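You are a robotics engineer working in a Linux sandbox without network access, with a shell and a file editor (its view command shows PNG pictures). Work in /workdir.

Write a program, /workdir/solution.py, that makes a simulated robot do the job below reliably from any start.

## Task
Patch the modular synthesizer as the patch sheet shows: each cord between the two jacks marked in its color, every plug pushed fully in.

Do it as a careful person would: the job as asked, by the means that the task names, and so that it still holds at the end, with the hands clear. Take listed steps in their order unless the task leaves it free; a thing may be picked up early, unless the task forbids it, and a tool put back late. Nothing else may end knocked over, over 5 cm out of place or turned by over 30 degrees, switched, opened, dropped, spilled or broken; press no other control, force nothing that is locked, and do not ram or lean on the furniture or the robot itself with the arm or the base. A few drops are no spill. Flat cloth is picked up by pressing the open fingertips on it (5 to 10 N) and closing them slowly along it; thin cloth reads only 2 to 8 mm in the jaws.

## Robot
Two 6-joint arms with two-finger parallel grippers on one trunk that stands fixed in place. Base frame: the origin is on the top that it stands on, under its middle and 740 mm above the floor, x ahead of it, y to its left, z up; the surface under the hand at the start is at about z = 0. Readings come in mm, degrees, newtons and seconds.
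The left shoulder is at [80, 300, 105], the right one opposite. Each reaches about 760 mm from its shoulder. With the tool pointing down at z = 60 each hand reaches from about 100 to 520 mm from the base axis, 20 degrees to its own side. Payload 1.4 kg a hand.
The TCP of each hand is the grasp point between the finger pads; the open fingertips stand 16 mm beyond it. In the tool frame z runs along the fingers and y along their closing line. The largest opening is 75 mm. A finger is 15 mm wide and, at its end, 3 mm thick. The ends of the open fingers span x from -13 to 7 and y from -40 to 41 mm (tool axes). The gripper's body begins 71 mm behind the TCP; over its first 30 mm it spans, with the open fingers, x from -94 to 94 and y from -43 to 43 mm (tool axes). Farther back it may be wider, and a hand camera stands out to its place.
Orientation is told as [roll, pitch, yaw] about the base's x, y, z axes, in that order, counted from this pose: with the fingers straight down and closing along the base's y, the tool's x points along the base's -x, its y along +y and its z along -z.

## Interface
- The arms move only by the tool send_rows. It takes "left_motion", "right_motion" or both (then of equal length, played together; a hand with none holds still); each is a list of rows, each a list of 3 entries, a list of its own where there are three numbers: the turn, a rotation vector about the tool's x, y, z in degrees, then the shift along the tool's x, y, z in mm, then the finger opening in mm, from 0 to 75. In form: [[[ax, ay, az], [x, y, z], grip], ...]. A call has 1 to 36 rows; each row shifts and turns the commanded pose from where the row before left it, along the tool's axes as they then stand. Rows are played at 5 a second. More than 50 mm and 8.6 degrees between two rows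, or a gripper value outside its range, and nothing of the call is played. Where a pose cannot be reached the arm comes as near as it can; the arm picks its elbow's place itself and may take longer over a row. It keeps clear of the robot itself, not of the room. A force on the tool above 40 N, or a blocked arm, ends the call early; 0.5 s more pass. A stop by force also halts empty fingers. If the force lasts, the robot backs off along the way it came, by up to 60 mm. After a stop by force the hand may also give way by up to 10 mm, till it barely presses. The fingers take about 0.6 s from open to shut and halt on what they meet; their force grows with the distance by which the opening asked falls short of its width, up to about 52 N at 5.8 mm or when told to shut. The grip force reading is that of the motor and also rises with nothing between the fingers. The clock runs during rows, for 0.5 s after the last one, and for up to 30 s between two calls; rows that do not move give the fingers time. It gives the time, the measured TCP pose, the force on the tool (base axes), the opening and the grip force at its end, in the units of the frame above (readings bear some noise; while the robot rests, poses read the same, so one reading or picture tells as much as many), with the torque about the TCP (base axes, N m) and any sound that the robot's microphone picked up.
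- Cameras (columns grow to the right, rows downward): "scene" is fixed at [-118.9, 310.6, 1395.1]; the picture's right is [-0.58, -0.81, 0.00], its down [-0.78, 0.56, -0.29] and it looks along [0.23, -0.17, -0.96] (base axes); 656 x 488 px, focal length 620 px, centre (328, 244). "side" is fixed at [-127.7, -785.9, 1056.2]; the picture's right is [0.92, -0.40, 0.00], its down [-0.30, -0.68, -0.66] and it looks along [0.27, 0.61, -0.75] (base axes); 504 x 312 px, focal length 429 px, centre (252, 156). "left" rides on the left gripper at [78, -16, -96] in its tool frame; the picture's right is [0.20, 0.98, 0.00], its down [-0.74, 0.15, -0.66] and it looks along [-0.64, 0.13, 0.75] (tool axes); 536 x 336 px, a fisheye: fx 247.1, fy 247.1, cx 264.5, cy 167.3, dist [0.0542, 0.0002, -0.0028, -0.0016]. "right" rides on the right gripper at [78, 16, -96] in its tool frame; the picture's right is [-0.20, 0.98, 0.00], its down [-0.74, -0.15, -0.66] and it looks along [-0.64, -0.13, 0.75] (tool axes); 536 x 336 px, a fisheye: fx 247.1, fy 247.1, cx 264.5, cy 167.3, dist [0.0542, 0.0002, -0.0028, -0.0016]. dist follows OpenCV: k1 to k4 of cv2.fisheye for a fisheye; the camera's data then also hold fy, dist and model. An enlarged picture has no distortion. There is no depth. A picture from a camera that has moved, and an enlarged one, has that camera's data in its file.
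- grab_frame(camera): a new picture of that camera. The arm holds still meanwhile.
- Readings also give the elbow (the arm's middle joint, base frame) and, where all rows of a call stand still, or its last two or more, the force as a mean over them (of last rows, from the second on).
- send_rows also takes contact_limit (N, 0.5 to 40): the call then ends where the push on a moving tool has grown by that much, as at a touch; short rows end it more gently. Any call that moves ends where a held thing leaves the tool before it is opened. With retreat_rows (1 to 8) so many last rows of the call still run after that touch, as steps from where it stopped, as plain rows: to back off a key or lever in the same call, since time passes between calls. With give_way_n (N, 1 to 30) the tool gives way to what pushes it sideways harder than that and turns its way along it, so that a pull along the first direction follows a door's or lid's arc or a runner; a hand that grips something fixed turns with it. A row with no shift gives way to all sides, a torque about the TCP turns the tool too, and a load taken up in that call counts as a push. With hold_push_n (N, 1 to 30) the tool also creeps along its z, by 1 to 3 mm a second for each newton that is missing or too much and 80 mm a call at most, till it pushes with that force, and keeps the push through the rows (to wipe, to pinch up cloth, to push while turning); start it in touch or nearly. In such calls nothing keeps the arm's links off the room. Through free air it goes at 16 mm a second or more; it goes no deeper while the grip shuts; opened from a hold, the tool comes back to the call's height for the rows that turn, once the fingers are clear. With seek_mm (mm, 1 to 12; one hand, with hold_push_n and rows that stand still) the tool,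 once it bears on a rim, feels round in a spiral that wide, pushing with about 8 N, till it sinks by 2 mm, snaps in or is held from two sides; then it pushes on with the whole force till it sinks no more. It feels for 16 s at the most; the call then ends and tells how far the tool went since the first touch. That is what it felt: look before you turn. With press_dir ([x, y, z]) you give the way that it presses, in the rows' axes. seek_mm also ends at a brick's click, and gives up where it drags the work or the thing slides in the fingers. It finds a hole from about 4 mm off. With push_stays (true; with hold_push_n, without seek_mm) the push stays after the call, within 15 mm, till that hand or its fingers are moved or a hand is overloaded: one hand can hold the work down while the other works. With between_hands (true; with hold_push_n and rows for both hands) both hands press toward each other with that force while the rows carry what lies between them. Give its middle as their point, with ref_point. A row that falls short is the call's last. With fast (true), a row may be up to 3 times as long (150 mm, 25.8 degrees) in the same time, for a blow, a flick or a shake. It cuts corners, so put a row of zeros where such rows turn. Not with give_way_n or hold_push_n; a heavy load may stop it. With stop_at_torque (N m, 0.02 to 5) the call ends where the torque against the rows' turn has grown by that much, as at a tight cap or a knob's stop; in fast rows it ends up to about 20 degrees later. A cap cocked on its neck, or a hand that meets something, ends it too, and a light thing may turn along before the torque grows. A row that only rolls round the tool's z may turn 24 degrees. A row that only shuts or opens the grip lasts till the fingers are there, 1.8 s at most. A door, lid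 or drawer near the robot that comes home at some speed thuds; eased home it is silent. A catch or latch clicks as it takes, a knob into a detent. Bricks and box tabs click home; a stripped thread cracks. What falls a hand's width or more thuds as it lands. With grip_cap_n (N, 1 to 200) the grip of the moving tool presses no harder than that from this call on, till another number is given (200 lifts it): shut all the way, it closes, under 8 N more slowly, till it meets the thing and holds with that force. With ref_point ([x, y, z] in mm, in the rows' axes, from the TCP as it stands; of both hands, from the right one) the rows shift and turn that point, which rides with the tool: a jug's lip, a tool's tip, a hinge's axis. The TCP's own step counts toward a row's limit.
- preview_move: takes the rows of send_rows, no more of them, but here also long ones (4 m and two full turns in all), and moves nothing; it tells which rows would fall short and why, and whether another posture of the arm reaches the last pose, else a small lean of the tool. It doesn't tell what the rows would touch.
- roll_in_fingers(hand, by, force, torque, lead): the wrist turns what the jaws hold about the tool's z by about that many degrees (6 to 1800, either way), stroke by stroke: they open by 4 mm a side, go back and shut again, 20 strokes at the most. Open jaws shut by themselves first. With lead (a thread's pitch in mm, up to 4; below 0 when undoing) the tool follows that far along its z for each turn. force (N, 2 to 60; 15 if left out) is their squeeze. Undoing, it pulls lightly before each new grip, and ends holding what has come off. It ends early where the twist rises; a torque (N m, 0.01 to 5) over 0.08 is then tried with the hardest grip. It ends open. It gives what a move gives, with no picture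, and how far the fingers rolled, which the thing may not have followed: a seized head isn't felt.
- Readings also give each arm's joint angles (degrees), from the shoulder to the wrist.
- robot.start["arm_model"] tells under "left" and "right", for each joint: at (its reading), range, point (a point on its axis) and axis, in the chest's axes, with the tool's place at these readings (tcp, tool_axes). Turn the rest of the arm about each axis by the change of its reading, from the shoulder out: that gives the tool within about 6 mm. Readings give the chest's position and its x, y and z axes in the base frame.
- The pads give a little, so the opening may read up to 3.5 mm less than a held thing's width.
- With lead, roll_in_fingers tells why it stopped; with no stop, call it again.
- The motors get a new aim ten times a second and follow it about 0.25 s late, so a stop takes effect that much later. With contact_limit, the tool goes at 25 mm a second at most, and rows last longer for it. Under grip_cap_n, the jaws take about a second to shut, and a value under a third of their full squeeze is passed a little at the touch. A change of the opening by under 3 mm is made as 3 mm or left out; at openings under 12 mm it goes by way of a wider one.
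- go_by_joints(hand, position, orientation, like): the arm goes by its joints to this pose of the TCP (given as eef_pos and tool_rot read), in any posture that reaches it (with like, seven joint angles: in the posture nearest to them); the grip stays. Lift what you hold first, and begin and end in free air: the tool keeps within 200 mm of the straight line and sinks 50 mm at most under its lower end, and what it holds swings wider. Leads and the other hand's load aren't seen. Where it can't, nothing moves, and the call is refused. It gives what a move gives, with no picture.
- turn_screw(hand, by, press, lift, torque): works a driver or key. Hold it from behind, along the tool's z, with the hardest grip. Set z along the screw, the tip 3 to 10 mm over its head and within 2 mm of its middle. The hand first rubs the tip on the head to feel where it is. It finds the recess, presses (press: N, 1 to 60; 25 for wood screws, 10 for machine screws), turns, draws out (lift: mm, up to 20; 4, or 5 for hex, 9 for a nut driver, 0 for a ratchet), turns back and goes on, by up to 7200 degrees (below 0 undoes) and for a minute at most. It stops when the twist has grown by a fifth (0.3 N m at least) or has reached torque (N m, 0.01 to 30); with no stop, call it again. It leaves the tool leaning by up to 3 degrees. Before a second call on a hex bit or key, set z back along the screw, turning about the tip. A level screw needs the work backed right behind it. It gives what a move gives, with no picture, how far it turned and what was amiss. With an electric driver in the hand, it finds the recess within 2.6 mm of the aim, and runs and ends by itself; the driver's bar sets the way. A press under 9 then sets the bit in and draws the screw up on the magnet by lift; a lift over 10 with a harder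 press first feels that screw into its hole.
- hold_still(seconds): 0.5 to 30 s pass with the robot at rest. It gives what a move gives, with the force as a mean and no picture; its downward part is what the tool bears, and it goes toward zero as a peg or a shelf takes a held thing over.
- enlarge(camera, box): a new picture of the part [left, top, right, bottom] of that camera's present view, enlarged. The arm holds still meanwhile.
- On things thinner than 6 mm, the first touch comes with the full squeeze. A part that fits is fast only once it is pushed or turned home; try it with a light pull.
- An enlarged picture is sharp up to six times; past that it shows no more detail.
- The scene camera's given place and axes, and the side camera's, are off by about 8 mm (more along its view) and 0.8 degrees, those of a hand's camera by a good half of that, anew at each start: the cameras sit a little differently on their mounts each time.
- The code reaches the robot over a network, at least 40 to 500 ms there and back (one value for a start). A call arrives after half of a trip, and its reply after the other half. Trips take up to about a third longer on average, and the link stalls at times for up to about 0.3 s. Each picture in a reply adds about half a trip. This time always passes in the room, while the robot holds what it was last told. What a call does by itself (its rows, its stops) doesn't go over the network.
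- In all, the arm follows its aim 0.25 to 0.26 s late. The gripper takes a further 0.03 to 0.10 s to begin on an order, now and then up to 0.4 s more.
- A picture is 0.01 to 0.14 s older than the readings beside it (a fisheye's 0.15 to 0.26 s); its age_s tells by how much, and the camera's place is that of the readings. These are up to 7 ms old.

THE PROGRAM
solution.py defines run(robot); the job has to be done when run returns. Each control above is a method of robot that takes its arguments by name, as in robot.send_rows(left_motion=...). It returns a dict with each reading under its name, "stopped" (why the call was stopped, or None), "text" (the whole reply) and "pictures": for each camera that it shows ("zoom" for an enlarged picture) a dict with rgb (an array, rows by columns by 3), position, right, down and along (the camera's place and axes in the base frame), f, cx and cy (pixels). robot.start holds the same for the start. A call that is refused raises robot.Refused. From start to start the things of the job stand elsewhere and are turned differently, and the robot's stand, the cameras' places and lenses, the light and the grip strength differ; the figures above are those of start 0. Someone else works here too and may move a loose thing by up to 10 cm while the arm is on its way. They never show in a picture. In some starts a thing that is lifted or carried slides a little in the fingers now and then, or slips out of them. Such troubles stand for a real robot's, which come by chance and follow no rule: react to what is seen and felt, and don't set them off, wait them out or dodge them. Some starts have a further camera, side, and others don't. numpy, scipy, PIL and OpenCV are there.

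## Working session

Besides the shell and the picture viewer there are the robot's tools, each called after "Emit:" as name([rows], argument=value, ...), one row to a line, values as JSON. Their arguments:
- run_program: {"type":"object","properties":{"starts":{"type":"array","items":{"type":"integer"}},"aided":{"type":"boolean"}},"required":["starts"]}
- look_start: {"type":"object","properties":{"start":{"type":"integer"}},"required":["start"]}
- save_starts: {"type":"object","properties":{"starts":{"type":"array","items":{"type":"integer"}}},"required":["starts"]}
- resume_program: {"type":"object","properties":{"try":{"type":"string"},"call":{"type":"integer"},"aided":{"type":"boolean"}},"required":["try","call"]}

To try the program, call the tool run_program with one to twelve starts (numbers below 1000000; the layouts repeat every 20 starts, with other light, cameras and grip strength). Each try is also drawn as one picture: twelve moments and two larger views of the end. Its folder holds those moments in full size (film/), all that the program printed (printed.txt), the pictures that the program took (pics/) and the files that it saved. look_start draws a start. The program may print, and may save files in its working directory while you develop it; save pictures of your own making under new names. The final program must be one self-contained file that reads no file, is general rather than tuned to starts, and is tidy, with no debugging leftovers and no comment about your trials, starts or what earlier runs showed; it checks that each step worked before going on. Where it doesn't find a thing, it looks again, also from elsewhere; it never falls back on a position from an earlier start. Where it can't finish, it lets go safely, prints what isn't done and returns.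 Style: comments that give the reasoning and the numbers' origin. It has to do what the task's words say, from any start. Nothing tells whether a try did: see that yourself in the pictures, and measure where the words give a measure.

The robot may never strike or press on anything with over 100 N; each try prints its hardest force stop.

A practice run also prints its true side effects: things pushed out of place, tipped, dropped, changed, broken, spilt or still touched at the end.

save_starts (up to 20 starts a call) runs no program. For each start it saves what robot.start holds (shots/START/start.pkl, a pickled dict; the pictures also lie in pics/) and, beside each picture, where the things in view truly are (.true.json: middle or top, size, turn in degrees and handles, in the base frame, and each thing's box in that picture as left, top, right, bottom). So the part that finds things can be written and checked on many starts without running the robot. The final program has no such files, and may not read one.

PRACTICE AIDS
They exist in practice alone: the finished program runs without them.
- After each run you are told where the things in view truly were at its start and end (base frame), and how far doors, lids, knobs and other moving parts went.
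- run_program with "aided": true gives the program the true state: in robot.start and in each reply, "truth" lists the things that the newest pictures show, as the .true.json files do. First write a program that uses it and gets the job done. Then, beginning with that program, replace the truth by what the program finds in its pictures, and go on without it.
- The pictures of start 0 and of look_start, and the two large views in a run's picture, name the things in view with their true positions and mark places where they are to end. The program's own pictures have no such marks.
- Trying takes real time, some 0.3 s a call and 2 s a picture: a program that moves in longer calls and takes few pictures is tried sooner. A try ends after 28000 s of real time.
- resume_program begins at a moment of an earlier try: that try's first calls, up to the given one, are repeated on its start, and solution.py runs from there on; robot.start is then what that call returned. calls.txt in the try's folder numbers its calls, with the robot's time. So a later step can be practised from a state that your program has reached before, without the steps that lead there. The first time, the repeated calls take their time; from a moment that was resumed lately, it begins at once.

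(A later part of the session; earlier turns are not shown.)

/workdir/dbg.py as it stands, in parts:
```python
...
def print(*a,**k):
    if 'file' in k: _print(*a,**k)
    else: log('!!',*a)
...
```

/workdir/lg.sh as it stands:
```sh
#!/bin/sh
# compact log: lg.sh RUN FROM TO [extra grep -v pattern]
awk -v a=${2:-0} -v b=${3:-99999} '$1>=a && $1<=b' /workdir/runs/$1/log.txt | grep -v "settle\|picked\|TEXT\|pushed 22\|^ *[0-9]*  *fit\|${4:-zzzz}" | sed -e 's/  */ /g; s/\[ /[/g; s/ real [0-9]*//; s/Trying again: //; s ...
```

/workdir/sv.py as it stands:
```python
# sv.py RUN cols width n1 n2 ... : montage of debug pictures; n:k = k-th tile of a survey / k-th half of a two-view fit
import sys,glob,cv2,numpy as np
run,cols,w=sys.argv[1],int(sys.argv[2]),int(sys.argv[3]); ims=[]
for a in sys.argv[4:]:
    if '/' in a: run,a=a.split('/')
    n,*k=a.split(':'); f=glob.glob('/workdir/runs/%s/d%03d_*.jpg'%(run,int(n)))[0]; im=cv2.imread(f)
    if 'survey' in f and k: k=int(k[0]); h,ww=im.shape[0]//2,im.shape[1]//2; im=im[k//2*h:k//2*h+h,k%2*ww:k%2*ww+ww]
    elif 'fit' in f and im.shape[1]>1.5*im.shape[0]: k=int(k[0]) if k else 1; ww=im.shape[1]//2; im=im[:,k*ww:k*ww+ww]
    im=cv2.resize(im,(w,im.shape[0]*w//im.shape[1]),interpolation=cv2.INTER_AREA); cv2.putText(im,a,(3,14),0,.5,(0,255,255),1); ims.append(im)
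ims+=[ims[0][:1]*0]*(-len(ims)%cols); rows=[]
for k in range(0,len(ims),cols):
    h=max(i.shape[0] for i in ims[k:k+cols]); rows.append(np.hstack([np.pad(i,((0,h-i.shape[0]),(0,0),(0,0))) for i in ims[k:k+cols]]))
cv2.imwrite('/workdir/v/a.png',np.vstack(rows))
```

```bash
cd /workdir; sed -i 's/s\/ \\\[1\\\]\/\/;/s\/ \\[1\\]\/\/; s\/ w1[23]\\.[0-9]\/\/; s\/pushed \/p\/;/' lg.sh; sh lg.sh 020_start3 0 9999 'in az' | cut -c1-620; sh lg.sh 020_start22 0 9999 'in az'| cut -c1-620
```

```text
 | grip 4 | cal [6, 6] [265.4 131.2 61 ]
106 SURVEY 1 10/12 y[10 265 -45] az178 r-4 y[10 225 -45] az177 r-6 | pick l | held 4 [-6 13] 0,1 a28 s0.31 | arc f2.0 short-3.0 dz2.5 y105 | held 5 [-13 21] 1,0 a70 s0.20 | enter 12 | back 1.25 6 | p14 7.8 | p14 7.8 | p14 7.9 | p14 7.5 | p14 7.5 | p14 7.7 | p14 24.4 | back 11.5 7 | p27 32.4 snap | back -0.25 8 | SEATED 12
305 SURVEY 9 9/11 y[103 237 -45] az145 r-13 | pick l | held 12 [-4 7] 1,1 a7 s0.30 | arc f2.0 short0.7 dz-0.3 y-168 | held 13 [-10 10] 1,-1 a58 s0.21 | enter 1 | back 0.5 14 | p14 16.9 | back 13.0 15 | p27 24.7 | p33 35.9 snap | back -0.25 16 | SEATED 1
426 SURVEY 17 7/10 p[11 -265 -45] az180 r-6 | search 18 | search 19 | search 20 | search 21 | search 22 | search 23 | search 24 p[10 -265 -46] az180 r4 p[9 -225 -46] az179 r4 | pick r | held 27 [-4 11] -1,1 a28 s0.26 | arc f2.0 short1.4 dz5.4 y-168 | held 28 [-6 13] 0,-0 a67 s0.20 | enter 3 | back 1.25 29 | p14 20.7 | back 11.0 30 | p27 33.9 snap | back -0.25 31 | SEATED 3
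617 SURVEY 32 8/9 | search 33 | search 34 | search 35 | search 36 | search 37 | search 38 | search 39 | search 40 | search 41 | search 42 | search 43 | search 44 | search 45 | search 46 | !! a purple plug was not found. | scene 47
755 SURVEY 48 6/9 | search 49 | search 50 | search 51 | search 52 | search 53 | search 54 | search 55 | search 56 p[75 -5 7] az321 r-13 | pick l back | !! the purple plug is not where it was seen. | scene 58
858 SURVEY 59 6/9 | search 60 | search 61 | search 62 | search 63 | search 64 | search 65 p[74 -263 -44] az13 r-2 | pick l | !! the purple plug is not where it was seen. | scene 67
951 SURVEY 68 7/9 r[10 -345 -45] az182 r-8 r[10 -305 -45] az179 r-10 | pick r | held 71 [-5 11] -0,-0 a17 s0.26 | arc f2.0 short-0.7 dz4.4 y-168 | held 72 [-7 15] -1,0 a69 s0.23 | enter 13 | back 1.75 73 | p14 22.3 | back 9.75 74
1050 SURVEY 75 5/8 r[73 -267 -45] az254 r-20 | pick r | held 78 [-3 7] 0,0 a25 s0.24 | !! in row 12 (right hand): the held thing left the tool | scene 79
1123 SURVEY 80 6/8 r[187 -152 -45] az255 r-5 | pick l | held 83 [-4 11] 1,-0 a29 s0.34 | arc f2.0 short3.4 dz0.4 y-168 | arc f3.0 short-2.6 dz-0.9 y-168 | held 84 [-6 10] 1,-2 a69 s0.20 | enter 10 | back 0.5 85 | p14 9.4 | p14 14.1 | back 13.25 86 | p27 25.8 | p33 36.5 snap | back -0.5 87 | SEATED 10
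1301 SURVEY 88 6/7 | take l 13 | back 11.75 89 | arc f0.0 short0.0 dz-2.7 y-66 | took [-4 5] -0,-0 a67 s0.00 az 180 | enter 0 | no bearings | back -0.25 90 | p14 17.5 | back 12.0 91 | p27 31.1 | p33 36.1 snap | back 0.0 92 | SEATED 0
1384 SURVEY 93 6/7 o[62 183 7] az312 r3 o[29 200 -45] az227 r-1 | pick l | !! the orange plug is not where it was seen. | scene 95
1414 SURVEY 96 6/7 o[44 199 -45] az331 r3 o[33 182 7] az335 r-1 | pick l | !! the orange plug is not where it was seen. | scene 98
1444 SURVEY 99 5/7 o[56 -183 7] az9 r1 | search 100 | search 101 o[271 73 -45] az152 r3 o[272 147 -45] az192 r8 | pick l | !! the orange plug is not where it was seen. | scene 103
1493 SURVEY 104 5/7 g[10 305 -45] az177 r-6 g[10 345 -45] az176 r-5 | pick l | held 107 [-5 9] 1,-0 a27 s0.23 | arc f2.0 short0.5 dz-0.4 y168 | held 108 [-8 16] 2,2 a84 s0.14 | enter 9 | back -0.25 109 | p14 6.9 | p14 7.0 | p14 6.8 | p14 7.3 | p14 7.4 | p14 7.2 | p14 7.2 | missed: the plug did not enter back jack 2 | held 110 [-9 16] 0,0 a69 s0.18 | enter 9 | back 1.0 111 | p14 22.6 | back 11.75 112
1713 SURVEY 113 5/6 g[112 129 7] az128 r-24 | !! the green plug cannot be reached. | scene 114
1713 SURVEY 115 5/6 g[108 131 7] az141 r-10 | !! the green plug cannot be reached. | scene 116
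1713 SURVEY 117 3/6 g[109 132 7] az145 r-4 | !! the green plug cannot be reached. | scene 118
1713 SURVEY 119 5/6 b[10 384 -45] az177 r-1 b[10 424 -45] az179 r2 | pick l | held 122 [-6 9] 1,-0 a27 s0.24 | arc f2.0 short-0.1 dz0.1 y168 | held 123 [-9 15] 0,0 a69 s0.19 | enter 8 | no bearings | back 1.0 124 | p14 16.0 | back 24.0 125
1840 SURVEY 126 4/5 b[63 231 -45] az158 r-1 | pick l | held 129 [-4 12] 0,0 a9 s0.30 | arc f2.0 short2.0 dz1.9 y84 | arc f2.6 short-1.6 dz0.3 y84 | held 130 [-11 21] 1,-0 a65 s0.21 | enter 2 | back -0.75 131 | p14 15.9 | back 21.0 132 | p27 21.0 | p33 24.7 | back 11.0 133 | !! the plug is not home in front jack 3. | scene 134
1966 SURVEY 135 2/4 | take l 2 | back 11.5 136 | arc f0.0 short0.0 dz-1.5 y65 | took [-4 5] -0,1 a67 s0.00 az 190 | enter 2 | back 1.25 137 | p14 19.2 | back 12.0 138 | p27 29.7 | p33 36.1 snap | back -0.25 139 | SEATED 2
2048 SURVEY 140 3/4 | take l 8 | no bearings | back 21.5 141 | !! the blue plug in back jack 1 was not gripped. | scene 142
2098 SURVEY 143 1/4 | take l 8 | no bearings | back 20.25 144 | !! in row 5 (left hand): the force on the tool passed its limit at 139 N | scene 145
2145 SURVEY 146 4/5 b[56 95 7] az44 r13 | !! the blue plug cannot be reached. | scene 147
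2145 SURVEY 148 4/5 b[55 95 7] az44 r13 | !! the blue plug cannot be reached. | scene 149
2145 SURVEY 150 4/5 g[88 207 -45] az173 r-2 | pick l | held 153 [-6 11] 1,-0 a20 s0.28 | arc f2.0 short6.9 dz5.3 y-63 | !! in row 5 (left hand): the held thing left the tool | scene 154
2231 SURVEY 155 4/5 | search 156 p[109 -237 -45] az267 r-16 | pick r | held 159 [-4 6] -0,-1 a29 s0.22 | !! in row 11 (right hand): the held thing left the tool | scene 160
2315 SURVEY 161 4/5 o[27 183 7] az232 r11 o[37 199 -45] az231 r5 | pick l | !! the orange plug cannot be taken where it lies. | scene 163
2345 SURVEY 164 4/5 | END seated 6 previews 71
 | grip 6 | cal [6, 6] [206.4 179 61 ]
120 SURVEY 1 12/12 y[9 264 -45] az181 r-5 y[8 224 -45] az176 r-4 | pick l | held 4 [-3 9] 0,0 a31 s0.30 | arc f3.0 short8.1 dz6.0 y105 | arc f5.4 short6.0 dz5.2 y105 | arc f7.3 short-24.2 dz-6.1 y105 | held 5 [-17 10] 0,-0 a16 s0.21 | arc f3.0 short3.1 dz3.5 y105 | arc f3.9 short-14.5 dz-4.3 y105 | held 6 [-21 10] 1,-1 a80 s0.17 | enter 12 | back -0.25 7 | p14 5.7 | p14 11.0 | p14 5.8 | p14 5.6 | p14 11.2 | back 20.5 8 | p27 18.6 | p33 24.7 | back 10.0 9 | !! the plug is not home in back jack 5. | scene 10
332 SURVEY 11 11/11 y[150 152 -45] az85 r5 | take l 12 | back 10.0 12 | arc f0.0 short0.0 dz-2.7 y-22 | took [-2 7] 0,0 a67 s0.00 az 180 | enter 12 | back -1.25 13 | p14 16.6 | back 12.0 14 | p27 29.7 | p33 35.2 snap | back -0.25 15 | SEATED 12
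407 SURVEY 16 11/11 y[150 152 -45] az85 r5 | pick l | !! in row 3 (left hand): the held thing left the tool | scene 19
469 SURVEY 20 11/11 y[163 224 -45] az90 r-4 | pick l | held 23 [-4 10] -0,0 a26 s0.28 | arc f3.0 short0.3 dz0.5 y-168 | held 24 [-11 19] 0,0 a57 s0.24 | enter 1 | !! front jack 2 is out of reach. | scene 25 | lay left y[205 0 -45] az100 r0
575 SURVEY 26 11/11 y[213 -6 -45] az125 r-4 | pick l | held 29 [-5 13] 0,-1 a13 s0.28 | arc f3.0 short-3.5 dz1.2 y-168 | held 30 [-12 21] 1,0 a61 s0.23 | enter 1 | !! no way up. | scene 31 | lay left y[205 -120 -45] az260 r0
669 SURVEY 32 11/11 p[9 -226 -45] az183 r-7 p[9 -265 -45] az181 r-7 | pick l | !! out of reach. | scene 34
711 SURVEY 35 11/11 p[8 -226 -45] az183 r-7 p[9 -265 -45] az184 r-7 | pick l | held 38 [-5 12] 1,0 a3 s0.25 | arc f3.0 short-6.7 dz-3.5 y-168 | held 39 [-9 16] 0,3 a87 s0.17 | enter 3 | back 1.25 40 | p14 21.1 | back 12.0 41 | p27 30.4 snap | back -0.5 42 | SEATED 3
832 SURVEY 43 10/10 p[163 -172 -45] az268 r-10 | pick l | held 46 [-4 9] -0,-0 a29 s0.27 | arc f3.0 short1.1 dz3.2 y-105 | held 47 [-8 10] -1,-1 a65 s0.17 | enter 6 | back -0.25 48 | p14 8.4 | p14 8.9 | p14 8.3 | p14 9.3 | missed: the plug did not enter front jack 7 | held 49 [-8 11] -1,-2 a62 s0.19 | enter 6 | back 0.5 50 | p14 14.5 | back 15.5 51 | p27 26.9 | p33 35.8 snap | back -0.25 52 | SEATED 6
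1049 SURVEY 53 9/9 g[9 305 -45] az177 r-3 g[9 344 -45] az180 r-8 | pick l | held 56 [-5 12] 1,0 a30 s0.21 | arc f3.0 short-17.2 dz-2.7 y168 | held 57 [-5 12] 0,0 a-2 s0.25 | arc f3.0 short-9.3 dz-3.9 y168 | held 58 [-10 16] 0,179 a93 s0.17 | enter 9 | back 1.5 59 | p14 21.0 | back 13.75 60
1184 SURVEY 61 8/8 g[78 266 -45] az105 r-23 | pick l | held 64 [-6 8] 1,0 a31 s0.18 | arc f3.0 short-15.9 dz-6.5 y170 | held 65 [-11 6] 2,-1 a17 s0.16 | arc f3.0 short-15.3 dz-4.2 y170 | held 66 [-15 9] 2,0 a67 s0.00 | !! the green plug is not in the fingers as it should be. | scene 67 | lay left g[10 260 -45] az160 r0
1294 SURVEY 68 8/8 g[6 262 -45] az161 r-5 | pick l | held 71 [-7 9] 0,0 a31 s0.22 | arc f3.0 short-18.6 dz-7.1 y170 | held 72 [-11 12] 0,0 a67 s0.00 | !! the green plug is not in the fingers as it should be. | scene 73 | lay left g[60 260 -45] az120 r0
1377 SURVEY 74 8/8 g[52 259 -45] az131 r-16 | pick l | held 77 [-4 7] 0,-0 a19 s0.23 | arc f3.0 short-4.6 dz1.6 y170 | held 78 [-9 11] -0,0 a76 s0.15 | enter 4 | back -0.75 79 | p14 16.8 | back 12.0 80 | p27 30.2 snap | back -0.25 81 | SEATED 4
1490 SURVEY 82 7/7 | take l 9 | back 12.25 83 | arc f0.0 short0.0 dz-2.1 y107 | took [-3 7] 0,0 a66 s0.00 az 210 | enter 15 | back 1.25 84 | p14 15.6 | back 15.75 85 | p27 23.6 | p33 37.1 snap | back -0.5 86 | SEATED 15
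1570 SURVEY 87 7/7 r[8 -306 -45] az179 r1 r[8 -345 -45] az182 r-4 | pick r | held 90 [-6 10] -1,0 a32 s0.25 | arc f3.0 short-7.9 dz-2.7 y-170 | held 91 [-10 14] -0,3 a84 s0.23 | enter 13 | !! back jack 6 is out of reach. | scene 92 | lay right r[10 -260 -45] az180 r0
1658 SURVEY 93 7/7 r[42 -264 -45] az177 r-4 r[112 -297 -45] az248 r-5 | pick r | held 96 [-3 11] -0,0 a31 s0.26 | arc f3.0 short-14.7 dz-4.0 y-168 | held 97 [-5 11] -0,-1 a-3 s0.31 | !! in row 15 (right hand): the held thing left the tool | scene 98
1755 SURVEY 99 7/7 r[161 -124 -45] az115 r-3 r[157 -223 -45] az257 r-7 | pick l | !! out of reach. | scene 101
1796 SURVEY 102 7/7 b[9 384 -45] az182 r-4 b[9 424 -45] az177 r-5 | pick l | held 105 [-5 10] 1,-0 a31 s0.24 | arc f3.0 short-8.1 dz-4.5 y168 | held 106 [-9 13] 0,-2 a88 s0.19 | enter 8 | back 0.0 107 | p14 19.5 | back 12.75 108
1908 SURVEY 109 6/6 b[167 216 -45] az83 r-1 | pick l | held 112 [-2 11] 0,-1 a17 s0.31 | arc f3.0 short-0.7 dz1.4 y105 | held 113 [-8 19] 0,0 a66 s0.21 | enter 2 | back 0.25 114 | p14 18.7 | back 13.0 115 | p27 31.1 snap | back -0.5 116 | SEATED 2
2043 SURVEY 117 5/5 | take l 8 | back 12.75 118 | arc f0.0 short0.0 dz0.6 y157 | took [-3 6] 0,-0 a67 s0.00 az 139 | enter 14 | back 0.25 119 | p14 18.3 | back 12.5 120 | p27 28.9 | p33 35.9 snap | back 6.5 121 | !! the plug is not home in back jack 7. | scene 122
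2133 SURVEY 123 5/5 | take l 14 | back -0.25 124 | heard pop l p[38.1 -102.9 58.3] f[-0.6 0.8 -1 ] | arc f0.0 short0.0 dz-4.8 y-109 | took [-11 7] -1,-0 a69 s0.00 az 181 | enter 14 | back 0.25 125 | p14 18.4 | back 11.75 126 | p27 28.1 | p33 33.7 | back 5.0 127 | !! the plug is not home in back jack 7. | scene 128
2226 SURVEY 129 5/5 | take l 14 | back 5.0 130 | arc f0.0 short0.0 dz-1.7 y-110 | took [-2 6] 0,1 a67 s0.00 az 181 | enter 14 | back -0.5 131 | p14 17.7 | back 11.75 132 | p27 28.8 | !! in row 4 (left hand): the force on the tool passed its limit at 40 N | scene 133
2300 SURVEY 134 5/5 o[9 -386 -45] az184 r-8 o[9 -426 -45] az179 r4 | pick r | held 137 [-6 11] -0,-0 a31 s0.21 | arc f3.0 short-9.4 dz-0.2 y-170 | held 138 [-9 13] -0,5 a84 s0.20 | enter 7 | back 3.0 139 | missed: the plug has slid in the fingers | held 140 [-10 12] 1,4 a83 s0.19 | enter 7 | back 0.5 141 | p14 20.2 | back 13.0 142
2423 SURVEY 143 4/4 o[106 -264 -45] az238 r-4 | pick r | held 146 [-6 11] 0,0 a-3 s0.19 | arc f3.0 short5.9 dz8.2 y-84 | arc f4.8 short-3.3 dz1.7 y-84 | held 147 [-12 18] 0,2 a56 s0.21 | arc f3.0 short-2.6 dz-0.4 y-84 | held 148 [-14 21] -0,1 a63 s0.21 | enter 5 | back 0.0 149 | p14 9.3 | p14 9.5 | p14 9.5 | p14 9.7 | p14 9.0 | p14 9.6 | p14 18.0 | back 20.25 150 | p27 26.2 | p33 41.5 snap | back -0.5 151 | SEATED 5
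2633 SURVEY 152 3/3 | take l 7 | back 12.25 153 | arc f0.0 short0.0 dz-4.7 y-151 | took [-3 5] -1,-1 a66 s0.00 az 150 | enter 11 | back -0.75 154 | p14 13.2 | back 15.25 155 | p27 27.7 | p33 35.2 snap | back -0.5 156 | SEATED 11
2720 SURVEY 157 3/3 | take l 14 | back -0.5 158 | !! the blue plug in back jack 7 was not gripped. | scene 159
2769 SURVEY 160 3/3 y[197 -105 -45] az248 r-8 | pick l | held 163 [-4 8] 0,-0 a32 s0.30 | arc f3.0 short-0.8 dz-0.3 y168 | held 164 [-6 11] -0,2 a66 s0.21 | enter 1 | back 0.25 165 | p14 14.9 | back 12.75 166 | p27 31.4 snap | back -0.75 167 | SEATED 1
2888 SURVEY 168 2/2 r[151 62 -45] az79 r-19 r[95 94 7] az305 r-9 | pick l | held 171 [-3 9] 0,0 a31 s0.00 w0.6 | !! the red plug is not in the fingers as it should be. | scene 172
2945 SURVEY 173 2/2 | END seated 9 previews 158
```

```bash
cd /workdir; sh lg.sh 020_start155 0 9999 'in az\|took\|arc f0.0' | cut -c1-560; sh lg.sh 020_start66 0 9999 'in az\|took\|arc f0.0'| cut -c1-560
```

```text
 | grip 6 | cal [6, 6] [248.7 227.3 61 ]
117 SURVEY 1 12/12 y[9 265 -45] az180 r-6 y[9 225 -45] az180 r-6 | pick l | held 4 [-4 10] 1,1 a28 s0.26 | arc f3.0 short-6.9 dz0.8 y105 | held 5 [-9 16] 1,1 a78 s0.20 | enter 12 | back -1.25 6 | p14 19.2 | back 10.0 7 | p27 32.8 snap | back -0.5 8 | SEATED 12
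216 SURVEY 9 10/11 | search 10 | search 11 | search 12 | search 13 | search 14 y[251 -88 -45] az343 r-21 | pick l back | !! the yellow plug is not where it was seen. | scene 16
283 SURVEY 17 10/11 | search 18 | search 19 | search 20 | search 21 | search 22 y[251 -90 -45] az342 r-22 | pick l back | !! the yellow plug is not where it was seen. | scene 24
376 SURVEY 25 11/11 y[147 156 -45] az262 r-0 | pick l back | !! the yellow plug is not where it was seen. | scene 27
415 SURVEY 28 10/11 p[9 -226 -45] az182 r-4 p[9 -265 -45] az181 r-3 | pick l | !! the purple plug cannot be taken where it lies. | scene 30
459 SURVEY 31 10/11 p[9 -226 -45] az182 r1 p[9 -265 -45] az178 r-4 | pick l | held 34 [-5 12] 1,0 a1 s0.22 | arc f3.0 short-5.7 dz0.4 y-168 | held 35 [-9 15] 0,1 a77 s0.19 | enter 3 | back -3.5 36 | missed: the plug has slid in the fingers | held 37 [-8 17] 0,1 a77 s0.19 | enter 3 | back 0.5 38 | p14 19.8 | back 11.25 39 | p27 24.6 | p33 35.5 snap | back -0.25 40 | SEATED 3
599 SURVEY 41 10/10 p[131 -213 -45] az79 r-8 | pick l | !! the purple plug is not where it was seen. | scene 44
636 SURVEY 45 10/10 p[131 -213 -45] az80 r-8 | pick l | !! the purple plug is not where it was seen. | scene 48
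673 SURVEY 49 10/10 p[131 -213 -45] az83 r-5 | pick l | held 52 [-3 9] 0,0 a26 s0.00 | !! the purple plug is not in the fingers as it should be. | scene 53 | lay left p[10 260 -45] az180 r0
737 SURVEY 54 10/10 g[9 305 -45] az179 r-3 g[9 345 -45] az181 r-3 | pick l | held 57 [-5 10] 0,0 a29 s0.19 | arc f3.0 short-4.6 dz-1.3 y168 | held 58 [-8 13] 0,1 a78 s0.18 | enter 9 | back -1.0 59 | p14 18.2 | back 12.25 60
834 SURVEY 61 9/9 g[115 245 -45] az123 r-7 | pick l | held 64 [-6 12] 1,-0 a-13 s0.16 | arc f3.0 short-13.1 dz-1.2 y-63 | held 65 [-10 15] 1,0 a67 s0.00 | !! the green plug is not in the fingers as it should be. | scene 66 | lay left g[205 90 -45] az260 r0
926 SURVEY 67 9/9 g[164 135 -45] az249 r-10 | pick l | !! out of reach. | scene 69
958 SURVEY 70 9/9 g[164 135 -45] az250 r-11 | pick l | !! out of reach. | scene 72
989 SURVEY 73 9/9 r[9 -345 -45] az183 r-6 r[9 -305 -45] az184 r-7 | pick l | held 76 [-6 14] 2,0 a20 s0.24 | held 77 [-5 12] 1,1 a22 s0.23 | arc f3.0 short-8.9 dz-3.8 y-168 | held 78 [-8 14] 1,-11 a89 s0.22 | enter 13 | back 3.5 79 | missed: the plug has slid in the fingers | held 80 [-10 13] 1,-6 a85 s0.20 | enter 13 | back -0.25 81 | p14 12.8 | back 21.25 82
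1116 SURVEY 83 8/8 r[109 -250 -45] az233 r-5 | pick l | held 86 [-2 11] 1,-0 a-3 s0.24 | arc f3.0 short-2.0 dz1.3 y-168 | held 87 [-5 13] 0,1 a70 s0.24 | enter 10 | back -1.25 88 | p14 17.0 | back 12.5 89 | p27 24.4 | p33 26.6 | back 9.0 90 | !! the plug is not home in back jack 3. | scene 91
1238 SURVEY 92 7/7 | take l 10 | back 9.25 93 | enter 10 | back 1.25 94 | p14 19.6 | back 11.75 95 | p27 32.6 snap | back -0.5 96 | SEATED 10
1337 SURVEY 97 6/7 | take l 13 | back None 98 | enter 0 | back 1.0 99 | p14 10.0 | p14 9.6 | p14 10.2 | missed: the plug did not enter front jack 1 | held 100 [-5 7] -0,1 a63 s0.23 | enter 0 | back 1.0 101 | p14 17.5 | back 13.0 102 | p27 24.5 | p33 34.9 snap | back 0.0 103 | SEATED 0
1525 SURVEY 104 7/7 b[9 385 -45] az180 r-1 b[9 424 -45] az174 r0 | pick l | held 107 [-6 11] 1,1 a28 s0.23 | arc f3.0 short-14.7 dz-5.8 y168 | held 108 [-14 13] 0,173 a95 s0.15 | enter 8 | back 1.0 109 | p14 19.9 | back 12.25 110
1623 SURVEY 111 6/6 b[116 97 7] az318 r5 | pick l | !! the blue plug is not where it was seen. | scene 113
1652 SURVEY 114 6/6 b[86 123 7] az92 r-3 | pick l | !! the blue plug is not where it was seen. | scene 116
1687 SURVEY 117 5/6 b[169 216 -45] az85 r0 | pick l | held 120 [-3 7] 0,0 a30 s0.27 | arc f3.0 short3.6 dz4.7 y105 | arc f4.1 short-2.4 dz-0.6 y105 | held 121 [-8 14] 0,2 a70 s0.18 | enter 2 | back -1.0 122 | p14 17.9 | back 11.5 123 | p27 29.1 | p33 35.4 snap | back -0.75 124 | SEATED 2
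1803 SURVEY 125 5/5 | take l 8 | back 12.75 126 | enter 14 | heard pop l p[30.5 145 134.9] f[-0.2 0.1 -1 ] | back 1.25 127 | p14 18.8 | back 3.0 128 | p27 36.6 | p33 43.1 | back 3.5 129 | !! the plug is not home in back jack 7. | scene 130
1893 SURVEY 131 5/5 | take l 14 | back 4.0 132 | enter 14 | back 0.75 133 | p14 19.5 | back 4.5 134 | p27 39.4 snap | back 0.5 135 | SEATED 14
1982 SURVEY 136 5/5 o[9 -425 -45] az182 r1 o[9 -385 -45] az179 r-1 | pick r | held 139 [-5 11] -0,-0 a29 s0.21 | arc f3.0 short-2.9 dz1.1 y-170 | held 140 [-8 15] -0,0 a73 s0.22 | enter 7 | back -3.0 141 | missed: the plug has slid in the fingers | held 142 [-6 17] -1,-0 a73 s0.21 | enter 7 | back 3.75 143 | missed: the plug has slid in the fingers | held 144 [-10 16] -2,-0 a72 s0.22 | enter 7 | back -0.75 145 | p14 6.9 | p14 23.1 | back 11.25 146
2132 SURVEY 147 4/4 o[86 -291 -45] az276 r-13 | pick r | held 150 [-3 3] -0,-0 a18 s0.24 | !! in row 11 (right hand): the held thing left the tool | scene 151
2202 SURVEY 152 4/4 o[195 -162 -45] az253 r-3 | pick l | held 155 [-3 9] 1,0 a29 s0.26 | arc f3.0 short-1.9 dz2.9 y-42 | held 156 [-8 14] -0,1 a62 s0.20 | enter 5 | back 0.25 157 | p14 19.2 | back 11.0 158 | p27 34.4 snap | back -0.25 159 | SEATED 5
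2320 SURVEY 160 3/3 | take l 7 | back 12.25 161 | enter 11 | back 1.0 162 | p14 19.3 | back 11.5 163 | p27 26.6 | p33 37.8 snap | back -1.25 164 | SEATED 11
2394 SURVEY 165 3/3 y[147 153 -45] az101 r-10 | pick l | !! out of reach. | scene 167
2428 SURVEY 168 3/3 g[160 134 -45] az265 r-8 | pick l | held 171 [-11 15] 0,1 a14 s0.24 | held 172 [-10 13] 1,0 a13 s0.24 | arc f3.0 short-14.8 dz-4.1 y126 | held 173 [-18 14] 0,39 a89 s0.16 w11.8 | enter 4 | back 0.25 174 | p14 19.4 | back 11.25 175 | p27 28.3 | p33 35.9 snap | back -0.75 176 | SEATED 4
2552 SURVEY 177 2/2 | take l 9 | back 13.0 178 | enter 15 | back -0.5 179 | p14 18.0 | back 11.75 180 | p27 33.8 snap | back -0.75 181 | SEATED 15
2627 SURVEY 182 2/2 p[15 276 -45] az76 r-2 | pick l back | held 185 [-5 8] 1,-180 a-179 s0.21 | lay left p[205 0 -45] az260 r0
2690 SURVEY 186 2/2 p[215 -4 -45] az237 r-6 | pick l | !! in row 4 (left hand): the held thing left the tool | scene 189
2740 SURVEY 190 2/2 p[209 -29 -45] az227 r-4 | pick l | held 193 [0 10] 1,1 a15 s0.26 | arc f3.0 short-0.9 dz1.1 y-105 | held 194 [-5 14] -0,1 a63 s0.21 | enter 6 | back -0.25 195 | p14 17.3 | back 13.0 196 | p27 31.0 | !! in row 3 (left hand): the force on the tool passed its limit at 40 N | scene 197
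2847 SURVEY 198 1/1 | take l 6 | back 0.0 199 | heard pop l p[-4.5 -110.7 60.2] f[-0.7 0.7 -2.2] | enter 6 | back 0.25 200 | p14 18.1 | back 13.0 201 | p27 31.6 snap | back -0.5 202 | SEATED 6
2916 SURVEY 203 1/1 | END seated 11 previews 96
 | grip 6 | cal [6, 6] [233.8 78.2 61 ]
99 SURVEY 1 12/12 y[10 224 -45] az178 r-4 y[11 264 -45] az177 r-7 | pick l | held 4 [-5 12] 1,0 a28 s0.27 | arc f3.0 short-3.3 dz-0.3 y105 | held 5 [-7 12] 0,-0 a74 s0.20 | enter 12 | back 0.25 6 | p14 18.6 | back 11.5 7 | p27 30.9 | !! in row 5 (left hand): the force on the tool passed its limit at 40 N | scene 8
201 SURVEY 9 11/11 y[104 223 -45] az148 r-13 | take l 12 | back 0.0 10 | heard pop l p[41.2 -20.9 59.1] f[-0.7 0.5 -2.8] | enter 12 | back 0.0 11 | p14 19.2 | back 11.25 12 | p27 30.5 | p33 39.4 snap | back -0.25 13 | SEATED 12
309 SURVEY 14 11/11 y[133 213 -45] az99 r-7 | pick l | held 17 [1 14] 0,-0 a-23 s0.20 | held 18 [1 14] 0,0 a-25 s0.17 | arc f3.0 short-4.9 dz3.1 y-147 | held 19 [-6 18] 0,-1 a75 s0.20 | enter 1 | back -0.25 20 | p14 16.0 | back 12.25 21 | p27 25.4 | !! in row 3 (left hand): the force on the tool passed its limit at 40 N | scene 22
438 SURVEY 23 10/10 | take l 1 | back 0.5 24 | heard pop l p[-4.9 110 63.8] f[-0.6 -0.3 -1.6] | enter 1 | back -1.5 25 | p14 16.7 | back 12.0 26 | p27 29.8 | p33 36.9 snap | back -0.25 27 | SEATED 1
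520 SURVEY 28 10/10 p[10 -265 -45] az181 r-2 p[10 -226 -45] az178 r1 | pick r | held 31 [-6 11] -0,1 a25 s0.24 | arc f3.0 short-0.9 dz-2.9 y-168 | held 32 [-12 19] -1,1 a66 s0.18 | enter 3 | back 0.0 33 | p14 7.2 | p14 18.1 | back 20.75 34 | p27 22.1 | p33 28.2 | back 11.5 35 | !! the plug is not home in front jack 4. | scene 36
683 SURVEY 37 8/9 | take l 3 | back 11.75 38 | enter 3 | back 0.0 39 | p14 18.5 | back 12.25 40 | p27 30.3 | !! in row 3 (left hand): the force on the tool passed its limit at 40 N | scene 41
757 SURVEY 42 8/9 | take l 3 | back 0.5 43 | heard pop l p[-3.9 21.3 66.4] f[1 0.8 -1.4] | enter 3 | back -1.5 44 | p14 18.0 | back 11.75 45 | p27 31.4 | p33 37.9 snap | back -0.25 46 | SEATED 3
837 SURVEY 47 8/9 | search 48 | search 49 | search 50 | search 51 | search 52 | search 53 | search 54 p[152 -133 -44] az276 r-3 | pick r | !! the purple plug cannot be taken where it lies. | scene 56
954 SURVEY 57 8/9 | search 58 p[153 -134 -44] az277 r-2 | pick r | held 61 [-2 13] 0,0 a-26 s0.20 | arc f3.0 short-1.1 dz-1.8 y-126 | held 62 [-7 14] 1,1 a66 s0.19 | enter 6 | back None 63 | p14 17.5 | back 12.5 64 | p27 31.8 snap | back -0.25 65 | SEATED 6
1093 SURVEY 66 8/8 g[10 305 -45] az179 r-7 g[10 344 -45] az178 r-6 | pick l | held 69 [-5 9] 1,-0 a29 s0.23 | arc f3.0 short-2.5 dz1.4 y172 | held 70 [-6 12] 1,0 a73 s0.19 | enter 9 | back 1.25 71 | p14 19.4 | back 12.0 72
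1177 SURVEY 73 7/7 g[52 283 -45] az128 r-8 | pick l | held 76 [-2 12] 0,1 a10 s0.25 | arc f3.0 short-9.4 dz-1.6 y-42 | held 77 [-6 15] 0,0 a67 s0.00 | !! the green plug is not in the fingers as it should be. | scene 78 | lay left g[10 260 -45] az140 r0
1260 SURVEY 79 7/7 g[56 272 -45] az202 r-11 | pick l | held 82 [-5 10] 1,0 a28 s0.23 | arc f3.0 short7.1 dz9.1 y-21 | arc f5.1 short-5.0 dz1.7 y-21 | held 83 [-8 12] 0,-0 a67 s0.17 | enter 4 | back -0.5 84 | p14 17.2 | back 12.25 85 | p27 31.3 | p33 38.4 snap | back -0.75 86 | SEATED 4
1366 SURVEY 87 6/6 | take l 9 | back 13.25 88 | enter 15 | heard pop l p[40.7 109.2 138.5] f[-1.5 -0.5 -1.7] | back -0.25 89 | p14 18.6 | back 11.25 90 | p27 37.3 snap | back -0.75 91 | SEATED 15
1443 SURVEY 92 6/6 r[11 -306 -45] az180 r-6 r[10 -344 -45] az187 r-6 | pick r | held 95 [-6 10] -0,2 a32 s0.26 | arc f3.0 short-20.6 dz-5.7 y-170 | held 96 [-8 11] -1,1 a-2 s0.26 | arc f3.0 short-3.7 dz1.2 y-172 | held 97 [-13 17] -1,1 a73 s0.23 | enter 13 | back 1.75 98 | p14 9.9 | p14 10.0 | p14 9.7 | p14 9.9 | p14 10.0 | p14 9.6 | p14 20.5 | back 20.5 99
1621 SURVEY 100 5/5 r[121 11 7] az207 r20 | !! the red plug cannot be reached. | scene 101
1621 SURVEY 102 5/5 r[121 10 7] az206 r21 | !! the red plug cannot be reached. | scene 103
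1621 SURVEY 104 5/5 r[122 11 7] az208 r15 | !! the red plug cannot be reached. | scene 105
1621 SURVEY 106 5/5 o[11 -384 -45] az186 r-6 o[11 -424 -45] az185 r-3 | pick r | held 109 [-5 9] 1,0 a31 s0.22 | arc f3.0 short-11.8 dz-3.5 y-170 | held 110 [-9 12] 1,0 a67 s0.00 | !! the orange plug is not in the fingers as it should be. | scene 111 | lay right o[10 -340 -45] az180 r0
1726 SURVEY 112 5/5 o[38 -315 -45] az204 r-8 o[119 -301 -45] az46 r-4 | pick r | held 115 [-4 9] 1,0 a30 s0.23 | arc f3.0 short-20.5 dz-6.3 y-170 | held 116 [-5 9] -0,1 a-2 s0.23 | arc f3.0 short-4.4 dz-1.1 y-172 | held 117 [-9 12] -0,0 a67 s0.00 | !! the orange plug is not in the fingers as it should be. | scene 118 | lay right o[60 -260 -45] az180 r0
1818 SURVEY 119 5/5 o[138 -279 -45] az213 r-7 o[100 -260 -45] az176 r-10 | pick r | !! the orange plug cannot be taken where it lies. | scene 121
1846 SURVEY 122 5/5 b[10 424 -45] az178 r-2 b[10 385 -45] az179 r-3 | pick l | held 125 [-5 10] 1,-0 a28 s0.26 | arc f3.0 short-4.0 dz0.2 y172 | held 126 [-7 13] 1,0 a73 s0.19 | enter 8 | back 0.25 127 | p14 19.2 | back 11.0 128
1938 SURVEY 129 4/4 b[134 269 -45] az99 r-4 | pick l | held 132 [0 12] 0,0 a-12 s0.26 | arc f3.0 short-0.7 dz-0.5 y84 | held 133 [-4 15] 0,-1 a69 s0.16 | enter 2 | back 0.75 134 | p14 15.9 | back 12.75 135 | p27 25.3 | p33 36.3 snap | back -0.5 136 | SEATED 2
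2047 SURVEY 137 3/3 | take l 8 | back 12.25 138 | enter 14 | back 1.75 139 | p14 20.6 | back 10.75 140 | p27 33.6 | p33 39.7 | back 1.75 141 | !! the plug is not home in back jack 7. | scene 142
2134 SURVEY 143 3/3 | take l 14 | back 2.25 144 | enter 14 | back -0.75 145 | p14 20.4 | back 11.0 146 | p27 33.2 | p33 39.7 | back 0.25 147 | SEATED 14
2216 SURVEY 148 3/3 r[84 -38 7] az288 r-8 | !! the red plug cannot be reached. | scene 149
2216 SURVEY 150 3/3 o[137 -279 -46] az216 r-5 o[101 -259 -45] az174 r-6 | pick r | held 153 [-4 11] 1,-1 a25 s0.24 | arc f3.0 short-2.3 dz-2.6 y-84 | held 154 [-7 14] -1,1 a68 s0.15 | enter 7 | back -0.75 155 | p14 17.6 | back None 156
2311 SURVEY 157 2/2 o[95 -71 7] az96 r19 | pick l | !! the orange plug is not where it was seen. | scene 159
2341 SURVEY 160 2/2 o[100 -101 7] az99 r10 | pick r | !! the orange plug is not where it was seen. | scene 162
2374 SURVEY 163 2/2 o[145 -235 -45] az266 r-3 | pick r | held 166 [-2 10] 0,1 a-10 s0.20 | arc f3.0 short-1.3 dz-11.0 y-168 | held 167 [-10 14] 1,-1 a74 s0.17 | enter 5 | back -0.25 168 | p14 17.9 | back 12.0 169 | p27 33.0 snap | back -0.75 170 | SEATED 5
2488 SURVEY 171 1/1 | take l 7 | back 12.75 172 | enter 11 | back 1.75 173 | p14 19.6 | back 12.25 174 | p27 33.9 snap | back -1.0 175 | SEATED 11
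2574 SURVEY 176 1/1 | END seated 10 previews 76
```

```bash
cd /workdir; for s in 0 45 88; do ls runs/020_start$s 2>/dev/null | wc -l; tail -3 runs/020_start$s/log.txt 2>/dev/null | cut -c1-200; done; nproc; free -g | head -2; grep -n "^ *7[3-9][0-9] " runs/020_start11/log.txt | cut -c1-160 | head -30; head -3 runs/020_start11/calls.txt | cut -c1-400; tail -2 runs/020_start11/log.txt
```

```text
6
   2 grip 6
  85 cal [6, 6] [235.9  66.   61. ]
  96 SURVEY 1 12/12 y[ 11 264 -45] az178 r-11 y[ 11 224 -45] az178 r-10 real 88
26
 222  pick l back
 245      fit 10 y[118 211 -44] az133 r-8 s0.33 [1, 1]
 249      fit 11 y[117 212 -43] az133 r-8 s0.33 [1]
38
 285   search 15
 294   search 16
 306   search 17
2
               total        used        free      shared  buff/cache   available
Mem:               3           0           3           0           0           3
106: 738      fit 39 g[  8 306 -41] az182 r-4 s0.29 [1, 1]
107: 742      fit 40 g[  9 306 -42] az182 r-6 s0.26 [1]
108: 756      held 41 [-6 11] 0,-0 a30 s0.22 w13.5
109: 756  picked l p[ 10.8 306.5 -14.6] f[ 0.6 -0.5 -1.3] w13.5
110: 774   arc f3.0 short-16.9 dz-7.8 y172 w13.3
111: 781      held 42 [-11  13] 1,0 a11 s0.22 w12.6
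1 0.8 s go_by_joints
2 1.6 s go_by_joints
3 8.1 s send_rows
2654 SURVEY 155 2/2 real 3838
2654 END seated 10 previews 102 real 3839
```

```bash
cd /workdir; python3 sv.py 020_start22 4 330 66 72 020_start155/52 65 108 020_start66/77 110 117; python3 -c "
import cv2,glob
print(cv2.imread(glob.glob('runs/020_start66/d077*')[0]).shape)"
```

```text
(536, 1072, 3)
```

View /workdir/v/a.png

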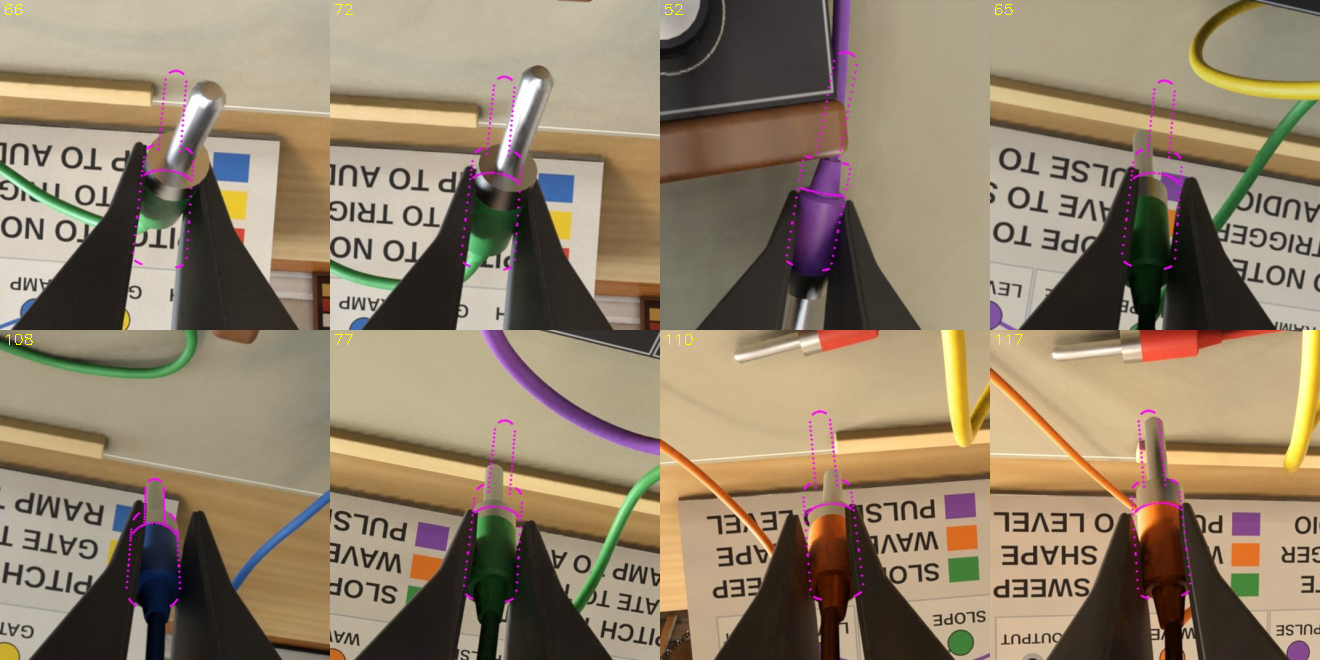

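```bash
cd /workdir; awk '$1>=978 && $1<=1130' runs/020_start11/log.txt | cut -c1-130; python3 sv.py 020_start11 4 330 56 57 58 62 63 64 020_start3/78 159
```

```text
 978 SURVEY 54 7/7 g[ 90 216 -45] az170 r-9 real 2109
 978  pick l 
 995      fit 55 g[ 89 217 -42] az169 r-10 s0.34 [1, 1]
 999      fit 56 g[ 89 217 -42] az170 r-11 s0.34 [1]
1008      held 57 [-5 14] -0,0 a13 s0.31 w13.5
1018      held 58 [-4 16] -0,0 a11 s0.30 w13.3
1018  picked l p[ 82.  215.  -10.1] f[ 0.2  0.3 -2.7] w13.3
1032 TEXT ['stops so far: 1, the hardest at 40 N', 'stopped in row 10 (left hand): the held thing left the tool; the commanded pos
1036 !! Trying again: the left arm stopped (stopped in row 10 (left hand): the held thing left the tool; the commanded pose is now
1036    scene 59
1050 SURVEY 60 7/7 g[189 -59 -45] az174 r-4 real 2164
1050  pick l 
1072      fit 61 g[188 -61 -41] az174 r-1 s0.26 [1, 1]
1076      fit 62 g[187 -60 -42] az175 r0 s0.26 [1]
1087      held 63 [-10  12] -0,0 a12 s0.25 w13.3
1098      held 64 [ 0 16] 0,-0 a10 s0.22 w13.3
1098  picked l p[191.5 -61.9  -8.1] f[ 0.3  0.8 -0.2] w13.3
1112 TEXT ['stops so far: 1, the hardest at 40 N', 'stopped in row 11 (left hand): the held thing left the tool; the commanded pos
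1117 !! Trying again: the left arm stopped (stopped in row 11 (left hand): the held thing left the tool; the commanded pose is now
1117    scene 65
1130 SURVEY 66 7/7 g[ 243 -148  -45] az95 r-2 real 2220
1130  pick l 
```

View /workdir/v/a.png

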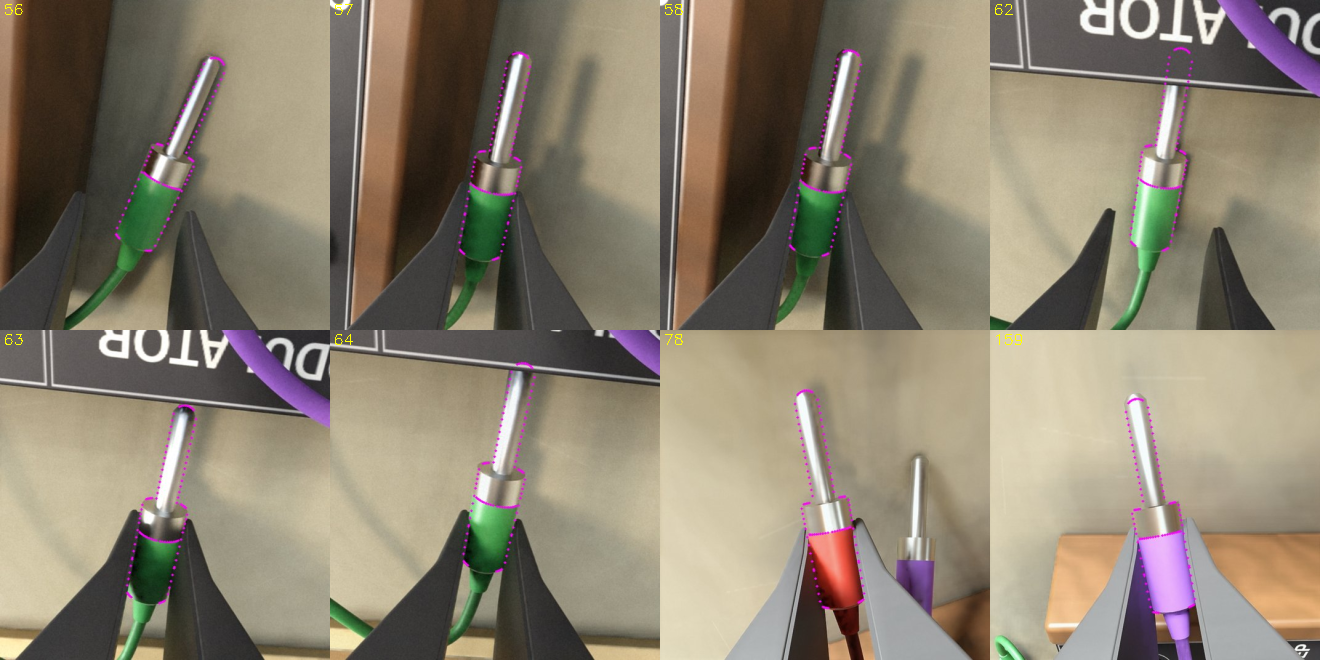

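```bash
cd /workdir; f(){ echo "== $1"; awk -v a=$2 -v b=$3 '$2>=a && $2<=b {printf "%s %s %s | ",$1,$2,substr($4,1,6)} END{print ""}' runs/020_start$1/calls.txt; grep -a "TEXT" runs/020_start$1/log.txt | awk -v a=$2 -v b=$3 '$1>=a&&$1<=b' | cut -c1-60; awk -v a=$2 -v b=$3 '$1>=a-1&&$1<=b' runs/020_start$1/log.txt | grep picked; }; f 11 1017 1037; f 11 1097 1118; f 3 1080 1110; f 155 2160 2190; f 11 755 776; tail -5 runs/020_start11/printed.txt | cut -c1-300; ls runs/020_start11 | grep -v '^[dk][0-9]'
```

```text
== 11
561 1018.4 send_r | 562 1018.7 enlarg | 563 1022.0 send_r | 564 1026.2 send_r | 565 1028.2 send_r | 566 1029.2 send_r | 567 1030.6 send_r | 568 1032.0 send_r | 569 1035.5 send_r | 570 1036.5 go_by_ | 571 1036.8 enlarg | 
1032 TEXT ['stops so far: 1, the hardest at 40 N', 'stopped 
1018  picked l p[ 82.  215.  -10.1] f[ 0.2  0.3 -2.7] w13.3
== 11
599 1097.5 send_r | 600 1097.8 enlarg | 601 1101.3 send_r | 602 1103.3 send_r | 603 1105.5 send_r | 604 1106.5 send_r | 605 1107.9 send_r | 606 1109.3 send_r | 607 1110.7 send_r | 608 1112.1 send_r | 609 1115.6 send_r | 610 1116.6 go_by_ | 611 1116.9 enlarg | 
1112 TEXT ['stops so far: 1, the hardest at 40 N', 'stopped 
1098  picked l p[191.5 -61.9  -8.1] f[ 0.3  0.8 -0.2] w13.3
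== 3
526 1080.0 send_r | 527 1081.7 send_r | 528 1085.2 send_r | 529 1086.9 send_r | 530 1087.3 enlarg | 531 1090.6 send_r | 532 1094.3 send_r | 533 1096.7 send_r | 534 1097.8 send_r | 535 1099.3 send_r | 536 1100.8 send_r | 537 1102.3 send_r | 538 1103.9 send_r | 539 1107.3 send_r | 540 1108.3 go_by_ | 541 1108.7 enlarg | 
1104 TEXT ['stopped in row 12 (right hand): the held thing l
1087  picked r p[  68.6 -267.5    2.2] f[-0.2 -0.5 -0.9] w13.4
== 155
1173 2160.1 send_r | 1174 2161.7 send_r | 1175 2164.9 send_r | 1176 2166.4 send_r | 1177 2166.7 enlarg | 1178 2170.0 send_r | 1179 2174.4 send_r | 1180 2176.8 send_r | 1181 2177.7 send_r | 1182 2179.1 send_r | 1183 2180.5 send_r | 1184 2181.8 send_r | 1185 2185.4 send_r | 1186 2186.4 go_by_ | 1187 2186.6 enlarg | 1188 2188.5 send_r | 
2182 TEXT ['stopped in row 11 (right hand): the held thing l
2166  picked r p[  89.7 -290.5   -3.8] f[ 0.4 -0.2 -1.2] w13.4
== 11
407 755.9 send_r | 408 756.2 enlarg | 409 759.1 send_r | 410 762.3 send_r | 411 764.4 send_r | 412 765.4 send_r | 413 766.8 send_r | 414 768.2 send_r | 415 769.6 send_r | 416 771.0 send_r | 417 774.3 send_r | 418 776.0 send_r | 
 756  picked l p[ 10.8 306.5 -14.6] f[ 0.6 -0.5 -1.3] w13.5
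calls.txt
film
film.png
log.txt
pics
printed.txt
solution.py
```

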